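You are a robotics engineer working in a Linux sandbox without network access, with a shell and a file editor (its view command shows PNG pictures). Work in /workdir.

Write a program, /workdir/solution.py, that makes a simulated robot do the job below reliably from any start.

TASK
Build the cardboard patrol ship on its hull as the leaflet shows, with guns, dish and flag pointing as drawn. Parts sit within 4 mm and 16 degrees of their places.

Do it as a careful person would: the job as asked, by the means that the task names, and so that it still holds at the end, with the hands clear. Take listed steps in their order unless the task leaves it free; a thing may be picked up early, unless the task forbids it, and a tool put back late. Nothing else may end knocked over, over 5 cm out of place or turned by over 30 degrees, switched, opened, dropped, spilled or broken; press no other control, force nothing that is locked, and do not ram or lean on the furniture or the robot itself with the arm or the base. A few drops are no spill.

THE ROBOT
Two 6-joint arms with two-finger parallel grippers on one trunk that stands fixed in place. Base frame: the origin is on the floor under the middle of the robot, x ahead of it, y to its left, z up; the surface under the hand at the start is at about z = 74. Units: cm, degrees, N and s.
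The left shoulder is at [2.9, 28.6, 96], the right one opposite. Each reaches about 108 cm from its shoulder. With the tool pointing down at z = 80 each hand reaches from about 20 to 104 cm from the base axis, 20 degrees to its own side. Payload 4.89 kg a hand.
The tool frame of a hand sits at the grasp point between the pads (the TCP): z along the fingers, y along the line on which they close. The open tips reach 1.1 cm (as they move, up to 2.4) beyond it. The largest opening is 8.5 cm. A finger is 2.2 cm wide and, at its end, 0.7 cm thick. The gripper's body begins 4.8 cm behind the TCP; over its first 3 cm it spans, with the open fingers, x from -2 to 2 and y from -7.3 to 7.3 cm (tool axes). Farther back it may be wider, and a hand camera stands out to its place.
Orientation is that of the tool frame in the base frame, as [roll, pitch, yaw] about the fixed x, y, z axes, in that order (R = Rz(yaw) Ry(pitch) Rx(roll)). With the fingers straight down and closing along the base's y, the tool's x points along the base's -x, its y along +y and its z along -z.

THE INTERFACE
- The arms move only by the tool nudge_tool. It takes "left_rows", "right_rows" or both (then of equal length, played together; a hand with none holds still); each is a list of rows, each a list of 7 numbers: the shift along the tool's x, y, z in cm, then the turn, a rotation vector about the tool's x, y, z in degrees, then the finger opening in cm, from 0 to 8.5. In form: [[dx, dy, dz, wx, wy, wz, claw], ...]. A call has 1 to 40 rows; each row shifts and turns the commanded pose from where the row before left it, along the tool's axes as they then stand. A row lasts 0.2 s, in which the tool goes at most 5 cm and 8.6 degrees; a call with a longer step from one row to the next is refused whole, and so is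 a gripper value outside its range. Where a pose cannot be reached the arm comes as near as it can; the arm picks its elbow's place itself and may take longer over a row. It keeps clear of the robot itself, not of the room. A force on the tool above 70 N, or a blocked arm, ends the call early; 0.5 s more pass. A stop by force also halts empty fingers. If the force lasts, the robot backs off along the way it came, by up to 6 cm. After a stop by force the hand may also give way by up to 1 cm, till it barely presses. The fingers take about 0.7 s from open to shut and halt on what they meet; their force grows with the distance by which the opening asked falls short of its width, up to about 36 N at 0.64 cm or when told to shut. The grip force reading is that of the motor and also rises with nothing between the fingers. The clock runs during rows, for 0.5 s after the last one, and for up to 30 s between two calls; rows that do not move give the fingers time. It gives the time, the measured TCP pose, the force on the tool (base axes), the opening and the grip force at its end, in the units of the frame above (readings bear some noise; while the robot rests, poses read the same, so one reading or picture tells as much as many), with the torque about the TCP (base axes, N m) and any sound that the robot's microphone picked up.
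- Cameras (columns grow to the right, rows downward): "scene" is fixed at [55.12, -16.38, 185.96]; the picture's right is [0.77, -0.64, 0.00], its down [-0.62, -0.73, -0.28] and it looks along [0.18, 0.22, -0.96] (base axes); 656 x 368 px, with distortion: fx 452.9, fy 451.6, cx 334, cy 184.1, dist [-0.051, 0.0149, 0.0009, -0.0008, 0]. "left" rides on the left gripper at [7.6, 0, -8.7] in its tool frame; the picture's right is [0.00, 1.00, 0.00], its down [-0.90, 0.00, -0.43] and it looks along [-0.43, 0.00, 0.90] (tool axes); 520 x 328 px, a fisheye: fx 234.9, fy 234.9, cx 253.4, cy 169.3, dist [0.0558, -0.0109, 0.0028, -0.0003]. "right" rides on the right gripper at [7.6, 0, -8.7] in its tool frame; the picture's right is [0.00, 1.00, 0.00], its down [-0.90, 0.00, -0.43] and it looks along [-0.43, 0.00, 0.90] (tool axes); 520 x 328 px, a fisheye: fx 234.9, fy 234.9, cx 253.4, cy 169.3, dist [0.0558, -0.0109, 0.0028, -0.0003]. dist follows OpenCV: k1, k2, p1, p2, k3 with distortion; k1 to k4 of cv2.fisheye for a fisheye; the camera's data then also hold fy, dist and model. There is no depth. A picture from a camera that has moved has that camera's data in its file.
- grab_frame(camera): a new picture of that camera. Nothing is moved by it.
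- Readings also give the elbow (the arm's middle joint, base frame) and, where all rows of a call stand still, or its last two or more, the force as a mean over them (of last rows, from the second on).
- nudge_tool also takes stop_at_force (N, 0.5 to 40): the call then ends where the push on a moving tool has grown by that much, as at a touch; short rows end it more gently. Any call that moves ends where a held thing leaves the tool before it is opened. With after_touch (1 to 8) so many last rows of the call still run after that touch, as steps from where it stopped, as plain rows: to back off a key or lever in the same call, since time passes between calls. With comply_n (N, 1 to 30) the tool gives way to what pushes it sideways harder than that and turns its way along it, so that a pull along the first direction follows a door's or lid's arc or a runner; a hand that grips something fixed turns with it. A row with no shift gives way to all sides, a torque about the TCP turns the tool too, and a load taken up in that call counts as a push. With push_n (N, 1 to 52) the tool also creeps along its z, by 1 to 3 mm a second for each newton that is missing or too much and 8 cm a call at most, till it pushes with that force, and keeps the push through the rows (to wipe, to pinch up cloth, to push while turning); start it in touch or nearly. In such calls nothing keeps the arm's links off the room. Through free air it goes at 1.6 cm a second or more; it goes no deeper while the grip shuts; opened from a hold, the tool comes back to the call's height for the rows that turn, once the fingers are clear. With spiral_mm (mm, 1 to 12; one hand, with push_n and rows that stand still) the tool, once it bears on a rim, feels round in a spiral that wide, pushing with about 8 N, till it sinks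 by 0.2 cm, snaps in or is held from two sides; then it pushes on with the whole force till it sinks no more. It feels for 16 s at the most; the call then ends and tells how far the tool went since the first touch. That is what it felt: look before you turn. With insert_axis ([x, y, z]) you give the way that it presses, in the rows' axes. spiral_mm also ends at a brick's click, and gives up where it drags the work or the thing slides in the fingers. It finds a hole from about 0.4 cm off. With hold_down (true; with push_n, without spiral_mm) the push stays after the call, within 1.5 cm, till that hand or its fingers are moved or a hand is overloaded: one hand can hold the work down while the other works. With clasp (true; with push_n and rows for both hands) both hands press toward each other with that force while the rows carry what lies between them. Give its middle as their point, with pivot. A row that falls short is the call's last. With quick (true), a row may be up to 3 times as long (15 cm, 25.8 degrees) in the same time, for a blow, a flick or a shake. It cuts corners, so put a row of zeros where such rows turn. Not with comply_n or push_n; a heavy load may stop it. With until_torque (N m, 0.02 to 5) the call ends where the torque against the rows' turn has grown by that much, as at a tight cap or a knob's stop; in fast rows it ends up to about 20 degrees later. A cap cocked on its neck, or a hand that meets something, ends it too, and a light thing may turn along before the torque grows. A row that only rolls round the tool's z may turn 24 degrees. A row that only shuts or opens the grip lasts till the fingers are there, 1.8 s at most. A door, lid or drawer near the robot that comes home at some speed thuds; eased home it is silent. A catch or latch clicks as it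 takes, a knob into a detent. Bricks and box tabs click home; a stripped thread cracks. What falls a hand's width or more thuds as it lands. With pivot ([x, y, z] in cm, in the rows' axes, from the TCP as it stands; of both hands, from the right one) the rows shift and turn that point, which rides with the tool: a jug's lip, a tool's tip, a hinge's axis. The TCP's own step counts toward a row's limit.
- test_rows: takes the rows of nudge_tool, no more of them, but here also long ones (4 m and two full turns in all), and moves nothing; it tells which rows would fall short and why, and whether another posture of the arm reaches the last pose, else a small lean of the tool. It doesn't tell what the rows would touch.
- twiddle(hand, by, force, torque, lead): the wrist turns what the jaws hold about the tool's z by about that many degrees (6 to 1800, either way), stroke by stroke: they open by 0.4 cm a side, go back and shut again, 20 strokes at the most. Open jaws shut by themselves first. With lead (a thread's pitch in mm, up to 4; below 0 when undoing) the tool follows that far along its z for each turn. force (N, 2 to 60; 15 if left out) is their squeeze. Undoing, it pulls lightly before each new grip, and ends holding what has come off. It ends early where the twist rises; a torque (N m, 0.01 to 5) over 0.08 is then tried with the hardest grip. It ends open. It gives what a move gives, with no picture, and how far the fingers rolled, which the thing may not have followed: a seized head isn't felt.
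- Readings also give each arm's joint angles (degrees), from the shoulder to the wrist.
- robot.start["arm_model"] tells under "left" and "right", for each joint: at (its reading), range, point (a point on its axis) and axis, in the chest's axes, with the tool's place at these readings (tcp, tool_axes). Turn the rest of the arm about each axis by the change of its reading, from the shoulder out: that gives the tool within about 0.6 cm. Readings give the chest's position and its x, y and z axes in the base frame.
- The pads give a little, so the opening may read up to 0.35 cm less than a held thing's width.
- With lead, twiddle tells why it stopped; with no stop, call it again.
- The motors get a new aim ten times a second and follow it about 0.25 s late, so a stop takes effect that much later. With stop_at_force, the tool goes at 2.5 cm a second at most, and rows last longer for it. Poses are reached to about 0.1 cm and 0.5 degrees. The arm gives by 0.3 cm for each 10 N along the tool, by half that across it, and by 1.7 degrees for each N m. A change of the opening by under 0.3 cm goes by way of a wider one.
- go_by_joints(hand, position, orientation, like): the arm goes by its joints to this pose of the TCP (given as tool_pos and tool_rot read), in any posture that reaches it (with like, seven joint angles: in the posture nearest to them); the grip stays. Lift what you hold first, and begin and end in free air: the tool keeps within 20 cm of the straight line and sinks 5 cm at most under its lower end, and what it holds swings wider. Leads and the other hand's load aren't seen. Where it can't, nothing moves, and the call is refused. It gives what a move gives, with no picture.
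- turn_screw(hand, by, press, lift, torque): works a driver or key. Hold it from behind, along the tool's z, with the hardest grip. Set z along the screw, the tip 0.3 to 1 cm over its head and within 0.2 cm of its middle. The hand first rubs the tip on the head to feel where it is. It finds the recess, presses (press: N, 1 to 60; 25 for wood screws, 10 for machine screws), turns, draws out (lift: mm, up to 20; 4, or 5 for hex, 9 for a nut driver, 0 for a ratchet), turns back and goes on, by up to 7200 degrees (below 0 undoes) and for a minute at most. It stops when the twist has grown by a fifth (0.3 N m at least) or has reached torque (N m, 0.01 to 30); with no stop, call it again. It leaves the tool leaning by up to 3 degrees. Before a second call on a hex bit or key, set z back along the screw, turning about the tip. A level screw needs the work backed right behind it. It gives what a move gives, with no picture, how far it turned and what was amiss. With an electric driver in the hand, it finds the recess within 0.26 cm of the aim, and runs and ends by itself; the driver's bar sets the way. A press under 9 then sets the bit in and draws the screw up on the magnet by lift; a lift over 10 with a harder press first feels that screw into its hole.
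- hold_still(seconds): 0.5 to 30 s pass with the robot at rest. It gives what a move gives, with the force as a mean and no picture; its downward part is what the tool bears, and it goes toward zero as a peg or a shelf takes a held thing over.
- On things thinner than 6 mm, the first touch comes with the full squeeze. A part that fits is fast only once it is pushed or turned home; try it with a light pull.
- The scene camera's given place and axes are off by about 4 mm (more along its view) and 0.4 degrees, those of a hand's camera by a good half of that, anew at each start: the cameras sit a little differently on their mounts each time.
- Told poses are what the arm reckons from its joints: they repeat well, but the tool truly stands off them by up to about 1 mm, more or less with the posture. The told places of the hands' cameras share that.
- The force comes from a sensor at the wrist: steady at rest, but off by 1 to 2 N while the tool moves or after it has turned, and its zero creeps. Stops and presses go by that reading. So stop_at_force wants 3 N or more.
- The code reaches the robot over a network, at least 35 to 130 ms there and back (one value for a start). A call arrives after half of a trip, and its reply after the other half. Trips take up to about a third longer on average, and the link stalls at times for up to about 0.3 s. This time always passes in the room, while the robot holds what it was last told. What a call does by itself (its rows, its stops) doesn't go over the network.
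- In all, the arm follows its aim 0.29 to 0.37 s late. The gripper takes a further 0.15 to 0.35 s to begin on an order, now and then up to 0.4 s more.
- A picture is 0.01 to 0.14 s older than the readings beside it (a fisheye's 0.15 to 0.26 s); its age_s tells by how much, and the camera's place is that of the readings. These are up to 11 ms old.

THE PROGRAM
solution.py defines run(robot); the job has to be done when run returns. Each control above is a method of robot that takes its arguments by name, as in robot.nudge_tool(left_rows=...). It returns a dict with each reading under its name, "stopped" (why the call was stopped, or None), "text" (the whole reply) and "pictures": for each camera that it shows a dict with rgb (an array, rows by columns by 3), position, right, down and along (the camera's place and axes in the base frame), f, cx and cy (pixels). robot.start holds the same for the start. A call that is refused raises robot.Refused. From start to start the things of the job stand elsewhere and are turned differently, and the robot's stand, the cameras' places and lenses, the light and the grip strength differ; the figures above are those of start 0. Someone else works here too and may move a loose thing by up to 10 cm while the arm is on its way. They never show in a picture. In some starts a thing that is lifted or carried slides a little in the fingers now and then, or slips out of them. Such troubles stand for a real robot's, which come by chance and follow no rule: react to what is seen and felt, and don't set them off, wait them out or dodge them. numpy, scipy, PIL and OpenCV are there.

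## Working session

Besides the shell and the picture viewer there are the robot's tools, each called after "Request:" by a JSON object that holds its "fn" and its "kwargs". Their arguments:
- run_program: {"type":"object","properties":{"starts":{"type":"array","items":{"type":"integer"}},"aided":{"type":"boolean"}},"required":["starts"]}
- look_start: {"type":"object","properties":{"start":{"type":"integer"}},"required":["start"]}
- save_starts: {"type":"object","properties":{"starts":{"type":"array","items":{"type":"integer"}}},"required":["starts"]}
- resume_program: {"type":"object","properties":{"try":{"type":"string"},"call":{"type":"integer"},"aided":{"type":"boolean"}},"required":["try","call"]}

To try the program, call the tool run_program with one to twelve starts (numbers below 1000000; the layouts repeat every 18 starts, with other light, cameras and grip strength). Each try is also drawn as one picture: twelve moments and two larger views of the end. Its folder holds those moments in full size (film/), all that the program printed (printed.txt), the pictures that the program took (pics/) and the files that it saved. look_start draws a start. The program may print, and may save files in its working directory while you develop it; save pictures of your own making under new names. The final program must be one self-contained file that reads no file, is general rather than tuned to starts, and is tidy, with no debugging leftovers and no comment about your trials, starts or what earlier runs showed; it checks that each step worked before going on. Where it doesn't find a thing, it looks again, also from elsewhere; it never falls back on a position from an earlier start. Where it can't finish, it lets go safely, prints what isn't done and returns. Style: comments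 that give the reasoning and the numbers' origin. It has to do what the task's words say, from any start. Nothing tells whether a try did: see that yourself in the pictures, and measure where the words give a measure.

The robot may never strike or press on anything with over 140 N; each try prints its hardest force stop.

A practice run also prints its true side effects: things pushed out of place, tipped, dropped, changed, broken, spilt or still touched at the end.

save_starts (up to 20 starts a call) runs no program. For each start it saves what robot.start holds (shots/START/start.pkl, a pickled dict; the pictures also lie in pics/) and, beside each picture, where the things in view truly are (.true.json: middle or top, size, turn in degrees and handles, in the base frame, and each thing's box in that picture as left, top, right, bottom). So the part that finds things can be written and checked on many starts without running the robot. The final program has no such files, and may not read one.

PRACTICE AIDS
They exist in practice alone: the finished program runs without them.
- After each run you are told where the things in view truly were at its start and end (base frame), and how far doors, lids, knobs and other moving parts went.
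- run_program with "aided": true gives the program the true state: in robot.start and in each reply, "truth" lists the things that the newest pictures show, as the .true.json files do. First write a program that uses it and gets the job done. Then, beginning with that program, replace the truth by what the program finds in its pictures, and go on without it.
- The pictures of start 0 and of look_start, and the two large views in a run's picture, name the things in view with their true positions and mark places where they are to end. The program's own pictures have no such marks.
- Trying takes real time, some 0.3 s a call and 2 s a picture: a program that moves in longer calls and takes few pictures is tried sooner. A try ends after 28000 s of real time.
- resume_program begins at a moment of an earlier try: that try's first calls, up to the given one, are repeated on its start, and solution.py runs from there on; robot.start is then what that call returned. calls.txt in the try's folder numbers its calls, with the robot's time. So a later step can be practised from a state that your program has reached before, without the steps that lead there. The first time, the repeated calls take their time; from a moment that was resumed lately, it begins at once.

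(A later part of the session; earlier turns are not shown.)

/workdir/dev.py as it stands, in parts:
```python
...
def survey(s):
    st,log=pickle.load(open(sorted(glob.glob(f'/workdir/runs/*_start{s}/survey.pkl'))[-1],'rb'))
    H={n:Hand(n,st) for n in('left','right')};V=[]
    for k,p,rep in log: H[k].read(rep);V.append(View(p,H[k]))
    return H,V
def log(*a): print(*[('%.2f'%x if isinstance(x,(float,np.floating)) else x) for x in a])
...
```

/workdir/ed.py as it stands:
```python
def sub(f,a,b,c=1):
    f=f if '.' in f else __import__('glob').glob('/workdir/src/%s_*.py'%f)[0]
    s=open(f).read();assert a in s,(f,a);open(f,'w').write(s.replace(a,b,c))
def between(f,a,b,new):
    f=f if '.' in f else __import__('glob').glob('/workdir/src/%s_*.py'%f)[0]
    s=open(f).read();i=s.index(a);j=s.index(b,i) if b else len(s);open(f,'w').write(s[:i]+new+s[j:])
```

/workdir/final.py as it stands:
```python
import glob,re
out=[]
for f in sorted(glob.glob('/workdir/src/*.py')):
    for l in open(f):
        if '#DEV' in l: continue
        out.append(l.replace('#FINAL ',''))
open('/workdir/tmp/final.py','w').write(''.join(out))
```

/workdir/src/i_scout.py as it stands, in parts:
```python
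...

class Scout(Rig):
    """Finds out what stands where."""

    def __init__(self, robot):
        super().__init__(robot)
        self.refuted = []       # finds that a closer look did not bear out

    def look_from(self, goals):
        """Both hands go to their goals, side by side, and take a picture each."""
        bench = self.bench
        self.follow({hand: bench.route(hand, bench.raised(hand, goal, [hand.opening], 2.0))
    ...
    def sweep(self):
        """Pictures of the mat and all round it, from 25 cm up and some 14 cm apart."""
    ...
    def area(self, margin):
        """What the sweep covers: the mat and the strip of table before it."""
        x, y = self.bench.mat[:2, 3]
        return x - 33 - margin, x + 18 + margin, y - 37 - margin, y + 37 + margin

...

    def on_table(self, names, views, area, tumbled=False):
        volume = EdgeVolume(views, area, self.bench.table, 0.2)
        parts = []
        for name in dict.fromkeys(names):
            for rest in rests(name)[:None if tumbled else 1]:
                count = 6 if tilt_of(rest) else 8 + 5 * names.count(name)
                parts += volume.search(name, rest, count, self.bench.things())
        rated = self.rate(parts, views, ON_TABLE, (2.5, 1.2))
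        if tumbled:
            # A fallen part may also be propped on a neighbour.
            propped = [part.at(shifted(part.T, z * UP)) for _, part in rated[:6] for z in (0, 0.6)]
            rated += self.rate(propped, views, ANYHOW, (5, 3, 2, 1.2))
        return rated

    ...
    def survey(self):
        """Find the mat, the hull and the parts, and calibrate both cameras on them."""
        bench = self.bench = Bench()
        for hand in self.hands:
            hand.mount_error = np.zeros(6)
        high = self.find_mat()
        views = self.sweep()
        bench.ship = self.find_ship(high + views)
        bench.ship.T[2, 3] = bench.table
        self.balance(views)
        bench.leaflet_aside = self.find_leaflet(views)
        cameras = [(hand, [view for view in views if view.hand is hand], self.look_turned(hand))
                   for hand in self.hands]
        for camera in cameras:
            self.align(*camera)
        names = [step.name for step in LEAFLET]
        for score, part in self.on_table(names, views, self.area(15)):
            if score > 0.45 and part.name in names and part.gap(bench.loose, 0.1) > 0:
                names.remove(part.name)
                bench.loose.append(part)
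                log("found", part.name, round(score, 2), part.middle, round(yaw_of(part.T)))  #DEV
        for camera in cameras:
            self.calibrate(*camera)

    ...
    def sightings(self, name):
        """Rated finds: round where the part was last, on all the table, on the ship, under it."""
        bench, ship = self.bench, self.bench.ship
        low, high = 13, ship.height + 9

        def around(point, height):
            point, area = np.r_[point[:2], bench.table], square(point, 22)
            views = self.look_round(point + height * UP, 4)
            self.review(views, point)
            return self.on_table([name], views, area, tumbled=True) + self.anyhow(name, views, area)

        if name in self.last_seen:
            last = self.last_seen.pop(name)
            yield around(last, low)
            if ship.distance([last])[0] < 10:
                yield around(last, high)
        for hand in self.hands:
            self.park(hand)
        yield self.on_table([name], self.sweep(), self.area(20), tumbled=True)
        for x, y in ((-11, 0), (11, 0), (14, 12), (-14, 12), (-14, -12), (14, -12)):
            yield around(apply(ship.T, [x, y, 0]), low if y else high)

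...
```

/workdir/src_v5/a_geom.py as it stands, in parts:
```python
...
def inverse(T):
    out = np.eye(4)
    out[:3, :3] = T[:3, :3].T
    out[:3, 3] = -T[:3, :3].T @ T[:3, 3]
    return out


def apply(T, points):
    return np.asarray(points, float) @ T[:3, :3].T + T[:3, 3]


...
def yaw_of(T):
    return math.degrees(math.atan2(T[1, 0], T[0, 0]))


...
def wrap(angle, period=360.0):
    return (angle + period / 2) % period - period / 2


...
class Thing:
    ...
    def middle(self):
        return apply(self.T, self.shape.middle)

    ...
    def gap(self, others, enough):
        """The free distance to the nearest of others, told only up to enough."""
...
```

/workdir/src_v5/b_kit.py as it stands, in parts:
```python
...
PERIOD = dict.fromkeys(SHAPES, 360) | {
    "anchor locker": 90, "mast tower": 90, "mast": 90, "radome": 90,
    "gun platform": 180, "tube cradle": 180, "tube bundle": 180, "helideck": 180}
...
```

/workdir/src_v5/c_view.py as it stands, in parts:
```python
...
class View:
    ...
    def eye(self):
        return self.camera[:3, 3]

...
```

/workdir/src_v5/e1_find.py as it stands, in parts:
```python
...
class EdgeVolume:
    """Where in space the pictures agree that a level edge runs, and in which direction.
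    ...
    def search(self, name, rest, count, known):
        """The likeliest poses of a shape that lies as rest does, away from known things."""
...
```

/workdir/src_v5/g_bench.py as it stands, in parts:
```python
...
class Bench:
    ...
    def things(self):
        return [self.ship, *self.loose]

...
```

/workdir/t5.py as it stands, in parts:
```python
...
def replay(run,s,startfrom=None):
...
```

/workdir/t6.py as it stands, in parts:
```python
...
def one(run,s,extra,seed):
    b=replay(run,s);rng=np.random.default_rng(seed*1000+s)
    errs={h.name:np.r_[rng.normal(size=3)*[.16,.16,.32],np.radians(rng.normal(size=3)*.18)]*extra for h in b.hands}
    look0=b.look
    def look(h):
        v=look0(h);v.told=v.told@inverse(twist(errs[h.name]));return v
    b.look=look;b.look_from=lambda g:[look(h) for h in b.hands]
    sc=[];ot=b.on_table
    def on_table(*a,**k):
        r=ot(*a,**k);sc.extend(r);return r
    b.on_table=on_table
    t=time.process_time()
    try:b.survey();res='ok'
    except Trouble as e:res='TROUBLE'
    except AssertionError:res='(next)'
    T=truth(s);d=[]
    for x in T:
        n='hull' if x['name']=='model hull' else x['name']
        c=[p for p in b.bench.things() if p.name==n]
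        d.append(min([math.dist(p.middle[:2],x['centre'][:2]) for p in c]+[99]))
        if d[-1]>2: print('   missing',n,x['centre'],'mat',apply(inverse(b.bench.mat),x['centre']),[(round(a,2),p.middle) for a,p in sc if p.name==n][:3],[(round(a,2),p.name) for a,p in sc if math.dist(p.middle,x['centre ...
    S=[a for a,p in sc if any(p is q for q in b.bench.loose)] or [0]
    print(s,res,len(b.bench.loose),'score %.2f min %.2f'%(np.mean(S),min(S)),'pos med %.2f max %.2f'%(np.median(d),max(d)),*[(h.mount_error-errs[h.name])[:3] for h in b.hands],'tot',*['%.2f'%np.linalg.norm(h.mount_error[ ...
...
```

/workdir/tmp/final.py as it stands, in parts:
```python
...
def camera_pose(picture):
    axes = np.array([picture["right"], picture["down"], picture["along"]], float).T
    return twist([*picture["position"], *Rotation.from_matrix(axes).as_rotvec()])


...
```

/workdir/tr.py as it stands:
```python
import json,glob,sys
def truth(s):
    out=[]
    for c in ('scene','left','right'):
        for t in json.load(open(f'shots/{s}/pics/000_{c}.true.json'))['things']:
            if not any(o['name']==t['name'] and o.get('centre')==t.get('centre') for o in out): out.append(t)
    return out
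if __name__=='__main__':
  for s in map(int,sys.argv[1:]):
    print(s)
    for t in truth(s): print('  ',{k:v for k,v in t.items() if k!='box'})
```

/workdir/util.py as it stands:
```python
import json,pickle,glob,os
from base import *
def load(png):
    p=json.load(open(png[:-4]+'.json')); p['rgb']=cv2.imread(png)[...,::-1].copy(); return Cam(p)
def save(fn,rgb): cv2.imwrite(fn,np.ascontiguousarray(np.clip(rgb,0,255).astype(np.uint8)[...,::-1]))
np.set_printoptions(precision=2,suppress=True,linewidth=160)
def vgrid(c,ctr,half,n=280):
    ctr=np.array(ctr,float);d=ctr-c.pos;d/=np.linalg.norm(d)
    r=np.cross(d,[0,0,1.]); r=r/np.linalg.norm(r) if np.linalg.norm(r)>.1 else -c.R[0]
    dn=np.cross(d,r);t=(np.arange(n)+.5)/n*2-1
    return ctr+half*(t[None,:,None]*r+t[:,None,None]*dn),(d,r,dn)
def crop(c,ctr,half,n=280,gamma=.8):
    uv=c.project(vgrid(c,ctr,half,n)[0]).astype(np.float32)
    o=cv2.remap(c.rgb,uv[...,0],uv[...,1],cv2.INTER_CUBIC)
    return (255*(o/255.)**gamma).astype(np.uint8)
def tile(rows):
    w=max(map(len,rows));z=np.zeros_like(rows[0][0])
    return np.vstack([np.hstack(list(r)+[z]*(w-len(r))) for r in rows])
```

```bash
cd /workdir && cat > t7.py <<'E'
# rank of the true parts among the search's candidates
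import sys
import dev
from t5 import *
dev.log=lambda *a:None
class Stop(Exception):pass
for s in map(int,sys.argv[1:]):
    b=replay('022' if s<78 else '025',s)
    def on_table(names,views,area,tumbled=False):
        vol=EdgeVolume(views,area,b.bench.table,.2);out=[]
        for x in truth(s):
            n=x['name']
            if n=='model hull':continue
            c=vol.search(n,np.eye(4),100,b.bench.things())
            r=[k for k,p in enumerate(c) if math.dist(p.middle[:2],x['centre'][:2])<.6 and abs(wrap(yaw_of(p.T)-x['yaw'],PERIOD[n] if n!='radome' else 1))<25]
            if not r or r[0]>3: out.append((n,r[:1],[(k,round(math.dist(p.middle[:2],x['centre'][:2]),1),round(wrap(yaw_of(p.T)-x['yaw'],PERIOD[n]))) for k,p in enumerate(c) if math.dist(p.middle[:2],x['centre'][:2])<2][:4],apply(inverse(b.bench.mat),x['centre'])[:2]))
        print(s,out,flush=True);raise Stop
    b.on_table=on_table
    try:b.survey()
    except Stop:pass
E
(python t7.py 78 74 66 67 68 69 70 71 72 73 75 2>&1 | grep -v ^mat > tmp/n_a.txt ) & python t7.py 76 77 79 80 81 82 83 84 85 86 87 2>&1 | grep -v ^mat; wait; cat tmp/n_a.txt
```

```text
76 [('tube bundle', [4], [(4, 0.1, 2)], array([-28.5,  12.2]))]
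77 [('tube bundle', [5], [(5, 0.1, 1)], array([-23.3,   0.1]))]
79 [('radar dish', [5], [(5, 0.3, 3), (9, 0.4, 93), (17, 0.2, -87), (43, 1.5, 73)], array([-21.2,   2.8])), ('red flag', [55], [(55, 0.2, 6), (57, 1.0, 85), (70, 0.4, -162)], array([ 18.8, -26.8]))]
80 []
81 [('radar dish', [4], [(4, 0.1, 1), (10, 0.1, -89), (17, 0.2, 91), (36, 0.4, 171)], array([-26.9, -17.2]))]
82 []
83 []
84 []
85 []
86 [('tube bundle', [5], [(5, 0.1, 1), (75, 1.3, 12)], array([-2.7, 25.3]))]
87 [('red flag', [7], [(7, 0.1, 2), (50, 0.3, -178)], array([-26.5, -29.1]))]
78 [('tube bundle', [5], [(5, 0.1, -1)], array([ 17.9, -30.2]))]
74 [('tube bundle', [4], [(4, 0.0, -1)], array([-16.2,   1.6]))]
66 []
67 []
68 [('tube bundle', [4], [(4, 0.1, 1)], array([-2.7, 24.8]))]
69 [('red flag', [14], [(14, 0.1, 2), (43, 0.6, -178), (77, 0.8, -99)], array([-26.5, -29.6]))]
70 []
71 [('tube bundle', [4], [(4, 0.2, -2)], array([5.9, 4. ]))]
72 [('tube bundle', [4], [(4, 0.1, -1), (64, 1.1, -18)], array([ 16.5, -28.1]))]
73 []
75 [('mast', [9], [(9, 0.1, -5)], array([ 21.7, -25.6]))]
```

```bash
cd /workdir && python - <<'E'
from ed import *
sub('i','''    def on_table(self, names, views, area, tumbled=False):
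''','''    def on_table(self, names, views, area, tumbled=False, guesses=8):
''')
sub('i','''else 8 + 5 * names.count(name)''','''else guesses + 5 * names.count(name)''')
between('i','''        for score, part in self.on_table(names, views, self.area(15)):''','''        for camera in cameras:
            self.calibrate''','''        for guesses in (8, MANY):
            for score, part in self.on_table(names, views, self.area(15), guesses=guesses):
                if score > 0.45 and part.name in names and part.gap(bench.loose, 0.1) > 0:
                    names.remove(part.name)
                    bench.loose.append(part)
                    log("found", guesses, part.name, round(score, 2), part.middle, round(yaw_of(part.T)))  #DEV
''')
sub('i','''self.sweep(), self.area(20), tumbled=True)''','''self.sweep(), self.area(20), tumbled=True, guesses=MANY)''')
sub('i','''

class Scout(Rig):''','''
# Guesses for a thorough search: a white part on the pale wood has fainter edges than much else.
MANY = 150


class Scout(Rig):''')
E
sed -n 1,20p src/i_scout.py; grep -n "def survey" -A32 src/i_scout.py
(python t6.py 1.6 2 69 75 2>&1 | grep -v ^mat > tmp/n_a.txt; python t6.py 1.0 3 78 74 66 67 68 69 70 71 72 73 75 2>&1 | grep -v ^mat >> tmp/n_a.txt ) & python t6.py 0 0 79 69 | grep -v ^mat;  python t6.py 1.0 3 76 77 79 80 81 82 83 84 85 86 87 2>&1 | grep -v ^mat; wait; cat tmp/n_a.txt
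```

```text
# ---------------------------------------------------------------------------
# Finding things
# ---------------------------------------------------------------------------

# Guesses for a thorough search: a white part on the pale wood has fainter edges than much else.
MANY = 150


class Scout(Rig):
    """Finds out what stands where."""

    def __init__(self, robot):
        super().__init__(robot)
        self.refuted = []       # finds that a closer look did not bear out

    def look_from(self, goals):
        """Both hands go to their goals, side by side, and take a picture each."""
        bench = self.bench
180:    def survey(self):
181-        """Find the mat, the hull and the parts, and calibrate both cameras on them."""
182-        bench = self.bench = Bench()
183-        for hand in self.hands:
184-            hand.mount_error = np.zeros(6)
185-        high = self.find_mat()
186-        views = self.sweep()
187-        bench.ship = self.find_ship(high + views)
188-        bench.ship.T[2, 3] = bench.table
189-        self.balance(views)
190-        bench.leaflet_aside = self.find_leaflet(views)
191-        cameras = [(hand, [view for view in views if view.hand is hand], self.look_turned(hand))
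192-                   for hand in self.hands]
193-        for camera in cameras:
194-            self.align(*camera)
195-        names = [step.name for step in LEAFLET]
196-        for guesses in (8, MANY):
197-            for score, part in self.on_table(names, views, self.area(15), guesses=guesses):
198-                if score > 0.45 and part.name in names and part.gap(bench.loose, 0.1) > 0:
199-                    names.remove(part.name)
200-                    bench.loose.append(part)
201-                    log("found", guesses, part.name, round(score, 2), part.middle, round(yaw_of(part.T)))  #DEV
202-        for camera in cameras:
203-            self.calibrate(*camera)
204-
205-    def examine(self, part):
206-        """How a part really lies that is about there, or None if there is no such part."""
207-        bench, point = self.bench, part.middle
208-        views = self.look_round([*point[:2], part.top + 4], 2)
209-        self.review(views, point)
210-        area = square(point, 2 * part.shape.radius + 2)
211-        rated = self.rate([part], views, ANYHOW, (4, 2.5, 1.5, 0.9))
212-        rated += self.anyhow(part.name, views, area)
79 ok 20 score 0.67 min 0.60 pos med 0.21 max 0.30 [-0.06  0.08  0.23] [ 0.14  0.01 -0.25] tot 0.25 0.28 38s
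69 ok 20 score 0.68 min 0.59 pos med 0.14 max 0.24 [ 0.03 -0.17  0.13] [-0.01 -0.14 -0.74] tot 0.22 0.75 38s
76 ok 20 score 0.70 min 0.58 pos med 0.11 max 0.16 [0.08 0.15 0.98] [ 0.29 -0.08  0.34] tot 1.47 0.79 33s
77 ok 20 score 0.72 min 0.65 pos med 0.15 max 0.23 [0.2  0.18 0.02] [-0.11 -0.07 -0.29] tot 0.29 0.44 33s
79 ok 20 score 0.67 min 0.60 pos med 0.21 max 0.30 [-0.06  0.08  0.23] [ 0.14  0.01 -0.25] tot 0.21 0.17 37s
80 ok 20 score 0.67 min 0.56 pos med 0.13 max 0.22 [ 0.08 -0.2   0.1 ] [0.11 0.08 0.02] tot 0.64 0.82 34s
81 ok 20 score 0.67 min 0.58 pos med 0.12 max 0.23 [0.09 0.12 0.07] [-0.06 -0.06 -0.26] tot 0.63 1.12 32s
82 ok 20 score 0.70 min 0.63 pos med 0.09 max 0.17 [0.16 0.06 0.41] [-0.02 -0.04  0.1 ] tot 0.21 0.26 31s
83 ok 20 score 0.70 min 0.62 pos med 0.13 max 0.23 [-0.09 -0.19  0.55] [-0.07 -0.19  0.18] tot 0.45 0.41 32s
84 ok 20 score 0.70 min 0.61 pos med 0.18 max 0.25 [0.19 0.08 0.07] [-0.14 -0.06 -0.25] tot 0.98 0.16 33s
85 ok 20 score 0.70 min 0.60 pos med 0.07 max 0.19 [0.19 0.07 0.06] [0.06 0.15 0.17] tot 0.66 0.43 31s
86 ok 20 score 0.67 min 0.57 pos med 0.17 max 0.18 [0.03 0.17 0.15] [ 0.17  0.22 -0.4 ] tot 0.29 0.86 29s
87 ok 20 score 0.72 min 0.64 pos med 0.10 max 0.16 [-0.06  0.06  0.07] [-0.18  0.07  0.13] tot 0.19 0.21 31s
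69 ok 20 score 0.68 min 0.59 pos med 0.14 max 0.24 [ 0.03 -0.17  0.12] [-0.01 -0.14 -0.74] tot 0.76 0.38 39s
75 ok 20 score 0.68 min 0.60 pos med 0.05 max 0.15 [-0.01  0.09  0.18] [ 0.17  0.21 -0.31] tot 0.39 0.34 36s
78 ok 20 score 0.66 min 0.47 pos med 0.18 max 0.20 [-0.08  0.22  0.65] [0.09 0.14 0.48] tot 0.67 0.72 32s
74 ok 20 score 0.69 min 0.60 pos med 0.08 max 0.22 [-0.08 -0.45  0.28] [ 0.12 -0.07 -0.79] tot 0.90 1.02 31s
66 ok 20 score 0.66 min 0.53 pos med 0.16 max 0.21 [-0.06 -0.08  0.18] [ 0.19  0.29 -0.67] tot 0.11 0.51 32s
67 ok 20 score 0.68 min 0.56 pos med 0.13 max 0.25 [0.16 0.13 0.23] [-0.18  0.35  0.26] tot 0.28 1.00 33s
68 ok 20 score 0.67 min 0.58 pos med 0.11 max 0.16 [0.17 0.19 0.  ] [ 0.06  0.09 -0.13] tot 0.12 0.32 30s
69 ok 20 score 0.68 min 0.59 pos med 0.14 max 0.24 [ 0.03 -0.18  0.13] [-0.02 -0.14 -0.74] tot 0.16 0.78 38s
70 ok 20 score 0.72 min 0.64 pos med 0.16 max 0.26 [-0.05 -0.07  0.03] [-0.04  0.06  0.01] tot 0.18 0.57 32s
71 ok 20 score 0.72 min 0.61 pos med 0.13 max 0.28 [-0.12 -0.02  0.23] [0.06 0.22 0.09] tot 0.71 0.70 33s
72 ok 20 score 0.70 min 0.54 pos med 0.10 max 0.16 [-0.13 -0.17  0.34] [ 0.17 -0.12 -0.31] tot 0.57 0.50 29s
73 ok 20 score 0.69 min 0.58 pos med 0.10 max 0.26 [0.02 0.14 0.23] [0.14 0.13 0.61] tot 0.73 0.41 32s
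75 ok 20 score 0.68 min 0.60 pos med 0.05 max 0.15 [-0.01  0.1   0.17] [ 0.17  0.21 -0.31] tot 0.26 0.46 33s
```

```bash
cd /workdir; python final.py && awk 'length>100' tmp/final.py; grep -n "[^p.]log(\"\|DEV" tmp/final.py; cp tmp/final.py solution.py && python -m py_compile solution.py && cp solution.py final_v3.py; diff final_v2.py solution.py
cat > endpics.py <<'E'
# crops of the ship's fore and aft part from the last pictures of each try: python endpics.py RUN s:x:y:yaw ...
import sys,glob,json,cv2,numpy as np
def view(d,c,yaw,lx,z):
    a=np.radians(yaw);ax=np.array([np.cos(a),np.sin(a),0]);ay=np.array([-ax[1],ax[0],0]);p=np.r_[c,z]+lx*ax
    fs=sorted(glob.glob(d+'/pics/*.json'),key=lambda f:int(f.split('/')[-1].split('_')[0]))[-12:]
    want=p+np.sign(lx)*7*ax
    f=min(fs,key=lambda f:np.linalg.norm((np.array(json.load(open(f))['position'])-want)[:2]));j=json.load(open(f));im=cv2.imread(f[:-5]+'.png')
    u,v=np.meshgrid(np.linspace(-10,10,330),np.linspace(4.6,-4.6,152));P=p+u[...,None]*ax+v[...,None]*ay-j['position']
    q=P@np.array([j['right'],j['down'],j['along']]).T;r=np.hypot(q[...,0],q[...,1]);t=np.arctan2(r,q[...,2]);k=j['dist'];t=t*(1+k[0]*t**2+k[1]*t**4+k[2]*t**6+k[3]*t**8)
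    o=cv2.remap(im,(q[...,0]/r*t*j['f']+j['cx']).astype('f'),(q[...,1]/r*t*j['fy']+j['cy']).astype('f'),cv2.INTER_CUBIC)
    return (255*(o/255)**.7).astype('uint8')
rows=[]
for a in sys.argv[2:]:
    s,x,y,yaw=a.split(':');d=f'runs/{sys.argv[1]}_start{s}'
    o=np.hstack([view(d,[float(x),float(y)],float(yaw),lx,83) for lx in(-9,12)]);cv2.putText(o,s,(3,18),0,.6,(0,0,255),2);rows.append(np.pad(o,((2,2),(4,4),(0,0))))
if len(rows)%2:rows.append(rows[0]*0)
cv2.imwrite('tmp/end.png',np.vstack([np.hstack(rows[i:i+2]) for i in range(0,len(rows),2)]))
E
python endpics.py 025 78:62.4:17.4:-89 79:72.9:-2.9:-90 80:73.4:11:-90 81:73.5:3:-90 82:72.6:4.4:-89 83:73.5:-2:-90 84:58.5:-7:-90 85:61.1:-7.2:-91 86:56:7.4:71 87:64.2:11.7:-91 88:58.5:-2:-90 89:66.5:-3.2:91
```

```text
641c641
<     mount_spread = np.r_[[0.15] * 3, np.radians([0.3] * 3)]     # from the robot's description
---
>     mount_spread = np.r_[0.15, 0.15, 0.3, np.radians([0.3] * 3)]    # from the robot's description
1598a1599,1601
> # Guesses for a thorough search: a white part on the pale wood has fainter edges than much else.
> MANY = 150
> 
1702,1706c1705,1707
<     def calibrate(self, hand, views):
<         """A camera sits some 2 mm and 0.2 degrees off its told place. Pictures from a hand
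<         that has turned agree with each other only once that is corrected."""
<         bench, turned = self.bench, []
<         above = bench.ship.T[:3, 3] + [0, 0, DECK + 7]
---
>     def look_turned(self, hand):
>         """Three pictures from over the hull, with the hand turned between them."""
>         above, views = self.bench.ship.T[:3, 3] + (DECK + 7) * UP, []
1709c1710,1730
<             turned.append(self.look(hand))
---
>             views.append(self.look(hand))
>         return views
> 
>     def align(self, hand, swept, turned):
>         """A camera sits up to 1 cm off its told place. In the sweep that only shifts all things
>         alike; by how much, the turned pictures of the hull tell. A fit draws in from some
>         0.3 cm off, so it is begun from shifts that are 0.4 cm apart."""
>         ship, near, tries = self.bench.ship, best_views(self.bench.ship.middle, swept, [], 6), []
>         refit(ship, near, [], (1, 1, 1, 0.1, 0.1, 5), 0.7)
>         shifts = plane_grid(-0.8, 0.9, -0.8, 0.9, self.bench.table - ship.T[2, 3], 0.4)
>         for shift in shifts.reshape(-1, 3):
>             hand.mount_error = np.r_[shift @ near[0].told[:3, :3], 0, 0, 0]
>             hull = ship.at(pose(ship.T[:3, 3] + shift, yaw_of(ship.T)))
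>             fit([(hull, near + turned)], (), (1, 1, 0.01, 0.01, 0.01, 5), (4, 2.5, 1.5, 0.9),
>                 calibrate=[hand])
>             tries.append((support(hull, near + turned), hull.T, hand.mount_error))
>         _, ship.T, hand.mount_error = max(tries, key=lambda attempt: attempt[0])
> 
>     def calibrate(self, hand, swept, turned):
>         """Make the camera's place exact, on the parts round the hull as well."""
>         bench = self.bench
1711,1714c1732,1734
<                   for thing in bench.things() if np.linalg.norm(thing.middle - above) < 30]
<         views = [view for view in views if view.hand is hand]
<         fit([(thing, best_views(thing.middle, views, [], 4) + turned) for thing in things], things,
<             (1, 1, 0.1, 0.1, 0.1, 5), (5, 3, 2, 1.2, 0.9), calibrate=[hand])
---
>                   for thing in bench.things() if math.dist(thing.middle, bench.ship.middle) < 28]
>         fit([(thing, best_views(thing.middle, swept, [], 4) + turned) for thing in things], things,
>             (1, 1, 0.1, 0.1, 0.1, 5), calibrate=[hand])
1731c1751
<     def on_table(self, names, views, area, tumbled=False):
---
>     def on_table(self, names, views, area, tumbled=False, guesses=8):
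1736c1756
<                 count = 6 if tilt_of(rest) else 8 + 5 * names.count(name)
---
>                 count = 6 if tilt_of(rest) else guesses + 5 * names.count(name)
1751a1772,1773
>         for hand in self.hands:
>             hand.mount_error = np.zeros(6)
1756,1757d1777
<         fit([(bench.ship, views)], leeway=(1, 1, 0.01, 0.1, 0.1, 5), widths=(5, 3, 2, 1.2),
<             calibrate=self.hands)
1759a1780,1783
>         cameras = [(hand, [view for view in views if view.hand is hand], self.look_turned(hand))
>                    for hand in self.hands]
>         for camera in cameras:
>             self.align(*camera)
1761,1766c1785,1791
<         for score, part in self.on_table(names, views, self.area(15)):
<             if score > 0.45 and part.name in names and part.gap(bench.loose, 0.1) > 0:
<                 names.remove(part.name)
<                 bench.loose.append(part)
<         for hand in self.hands:
<             self.calibrate(hand, views)
---
>         for guesses in (8, MANY):
>             for score, part in self.on_table(names, views, self.area(15), guesses=guesses):
>                 if score > 0.45 and part.name in names and part.gap(bench.loose, 0.1) > 0:
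>                     names.remove(part.name)
>                     bench.loose.append(part)
>         for camera in cameras:
>             self.calibrate(*camera)
1843c1868
<         yield self.on_table([name], self.sweep(), self.area(20), tumbled=True)
---
>         yield self.on_table([name], self.sweep(), self.area(20), tumbled=True, guesses=MANY)
```

View /workdir/tmp/end.png

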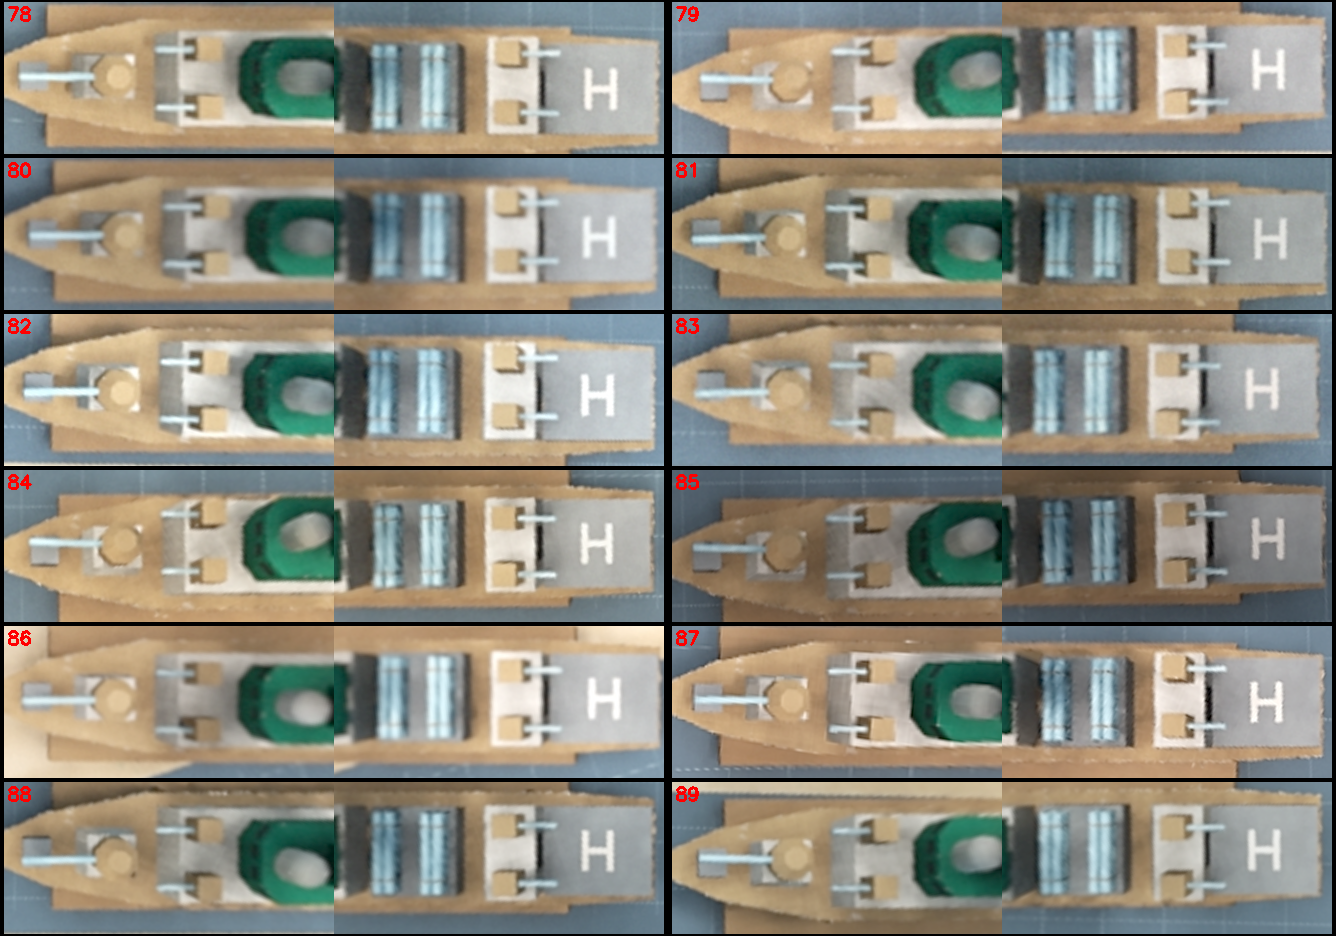

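Request:
{"fn": "run_program", "kwargs": {"starts": [74,78], "aided": false}}

```text
start 74: the program ran to its end; ended at 1040 s after 530 calls; force stops 0; side effects: none; picture: runs/028_start74/film.png
truly, at the start (base frame, cm): model hull middle [63.4, 13.6, 77.6], turned -1.0 degrees; deckhouse middle [60.6, 31.6, 75.8], turned 91.0 degrees; bridge middle [59.1, 1.9, 75.9], turned 4.0 degrees; mast tower middle [73.1, -11.7, 77.1], turned 2.0 degrees; mast platform middle [76.1, 1.6, 75.0], turned 70.0 degrees; mast middle [82.1, -23.5, 76.1], turned 129.0 degrees; radar dish middle [67.7, -12.4, 75.6], turned -46.0 degrees; red flag middle [55.1, -22.7, 76.2], turned 101.0 degrees; radome middle [65.7, -31.0, 75.1], turned 97.0 degrees; gun platform middle [74.2, 24.7, 75.6], turned -160.0 degrees; main gun middle [87.0, 25.2, 74.9], turned 54.0 degrees; anchor locker middle [57.4, -34.7, 74.7], turned 122.0 degrees; tube cradle middle [90.3, 14.6, 74.7], turned -72.0 degrees; tube bundle middle [66.8, 0.1, 74.7], turned -89.0 degrees; tube bundle middle [82.1, -12.7, 74.7], turned 24.0 degrees; hangar middle [91.0, 0.6, 75.8], turned -85.0 degrees
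truly, at the end (base frame, cm): model hull middle [63.4, 13.6, 77.6], turned -1.0 degrees; deckhouse middle [60.3, 13.6, 81.8], turned -1.0 degrees; bridge middle [62.3, 13.5, 84.3], turned -1.0 degrees; mast tower middle [64.0, 13.5, 88.1], turned -1.0 degrees; mast platform middle [63.1, 13.5, 90.0], turned -1.0 degrees; mast middle [64.0, 13.5, 92.1], turned 179.0 degrees; radar dish middle [61.5, 13.5, 91.6], turned -1.0 degrees; red flag middle [64.5, 13.4, 95.4], turned 0.0 degrees; radome middle [60.8, 13.5, 86.1], turned 105.0 degrees; gun platform middle [51.4, 13.8, 81.6], turned 179.0 degrees; main gun middle [49.3, 13.9, 83.1], turned -1.0 degrees; anchor locker middle [46.8, 13.9, 80.7], turned 179.0 degrees; tube cradle middle [69.4, 13.5, 80.7], turned -1.0 degrees; tube bundle middle [67.9, 13.5, 81.7], turned -1.0 degrees; tube bundle middle [70.9, 13.4, 81.7], turned -2.0 degrees; hangar middle [75.4, 13.4, 81.8], turned -1.0 degrees
All parts are mounted.

start 78: the program ran to its end; ended at 925 s after 503 calls; force stops 0; side effects: none; picture: runs/028_start78/film.png
truly, at the start (base frame, cm): model hull middle [62.4, 17.4, 77.6], turned -89.0 degrees; deckhouse middle [74.0, 38.6, 75.8], turned -94.0 degrees; bridge middle [78.1, 22.6, 75.9], turned 117.0 degrees; mast tower middle [61.7, 44.1, 77.1], turned -119.0 degrees; mast platform middle [71.9, 4.7, 75.0], turned 74.0 degrees; mast middle [82.8, -5.1, 76.1], turned 9.0 degrees; radar dish middle [84.9, -10.9, 75.6], turned -116.0 degrees; red flag middle [72.6, -17.6, 76.2], turned -25.0 degrees; radome middle [52.7, 8.4, 75.1], turned 65.0 degrees; gun platform middle [52.6, 37.4, 75.6], turned -141.0 degrees; main gun middle [48.9, 44.9, 74.9], turned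 -150.0 degrees; anchor locker middle [79.3, 5.8, 74.7], turned -64.0 degrees; tube cradle middle [88.2, 43.8, 74.7], turned -31.0 degrees; tube bundle middle [82.6, 32.2, 74.7], turned 19.0 degrees; tube bundle middle [89.9, -17.2, 74.7], turned -83.0 degrees; hangar middle [78.5, 13.6, 75.8], turned -81.0 degrees
truly, at the end (base frame, cm): model hull middle [62.4, 17.4, 77.6], turned -89.0 degrees; deckhouse middle [62.3, 20.6, 81.8], turned -89.0 degrees; bridge middle [62.3, 18.6, 84.3], turned -89.0 degrees; mast tower middle [62.3, 16.9, 88.1], turned -179.0 degrees; mast platform middle [62.3, 17.8, 90.0], turned -89.0 degrees; mast middle [62.3, 16.9, 92.1], turned 1.0 degrees; radar dish middle [62.3, 19.4, 91.6], turned -89.0 degrees; red flag middle [62.3, 16.3, 95.4], turned -89.0 degrees; radome middle [62.2, 20.0, 86.1], turned 63.0 degrees; gun platform middle [62.3, 29.4, 81.6], turned -89.0 degrees; main gun middle [62.2, 31.6, 83.1], turned -89.0 degrees; anchor locker middle [62.2, 34.0, 80.7], turned 1.0 degrees; tube cradle middle [62.4, 11.4, 80.7], turned -89.0 degrees; tube bundle middle [62.4, 12.9, 81.7], turned 91.0 degrees; tube bundle middle [62.4, 9.9, 81.7], turned -89.0 degrees; hangar middle [62.5, 5.4, 81.8], turned -89.0 degrees
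All parts are mounted.
```

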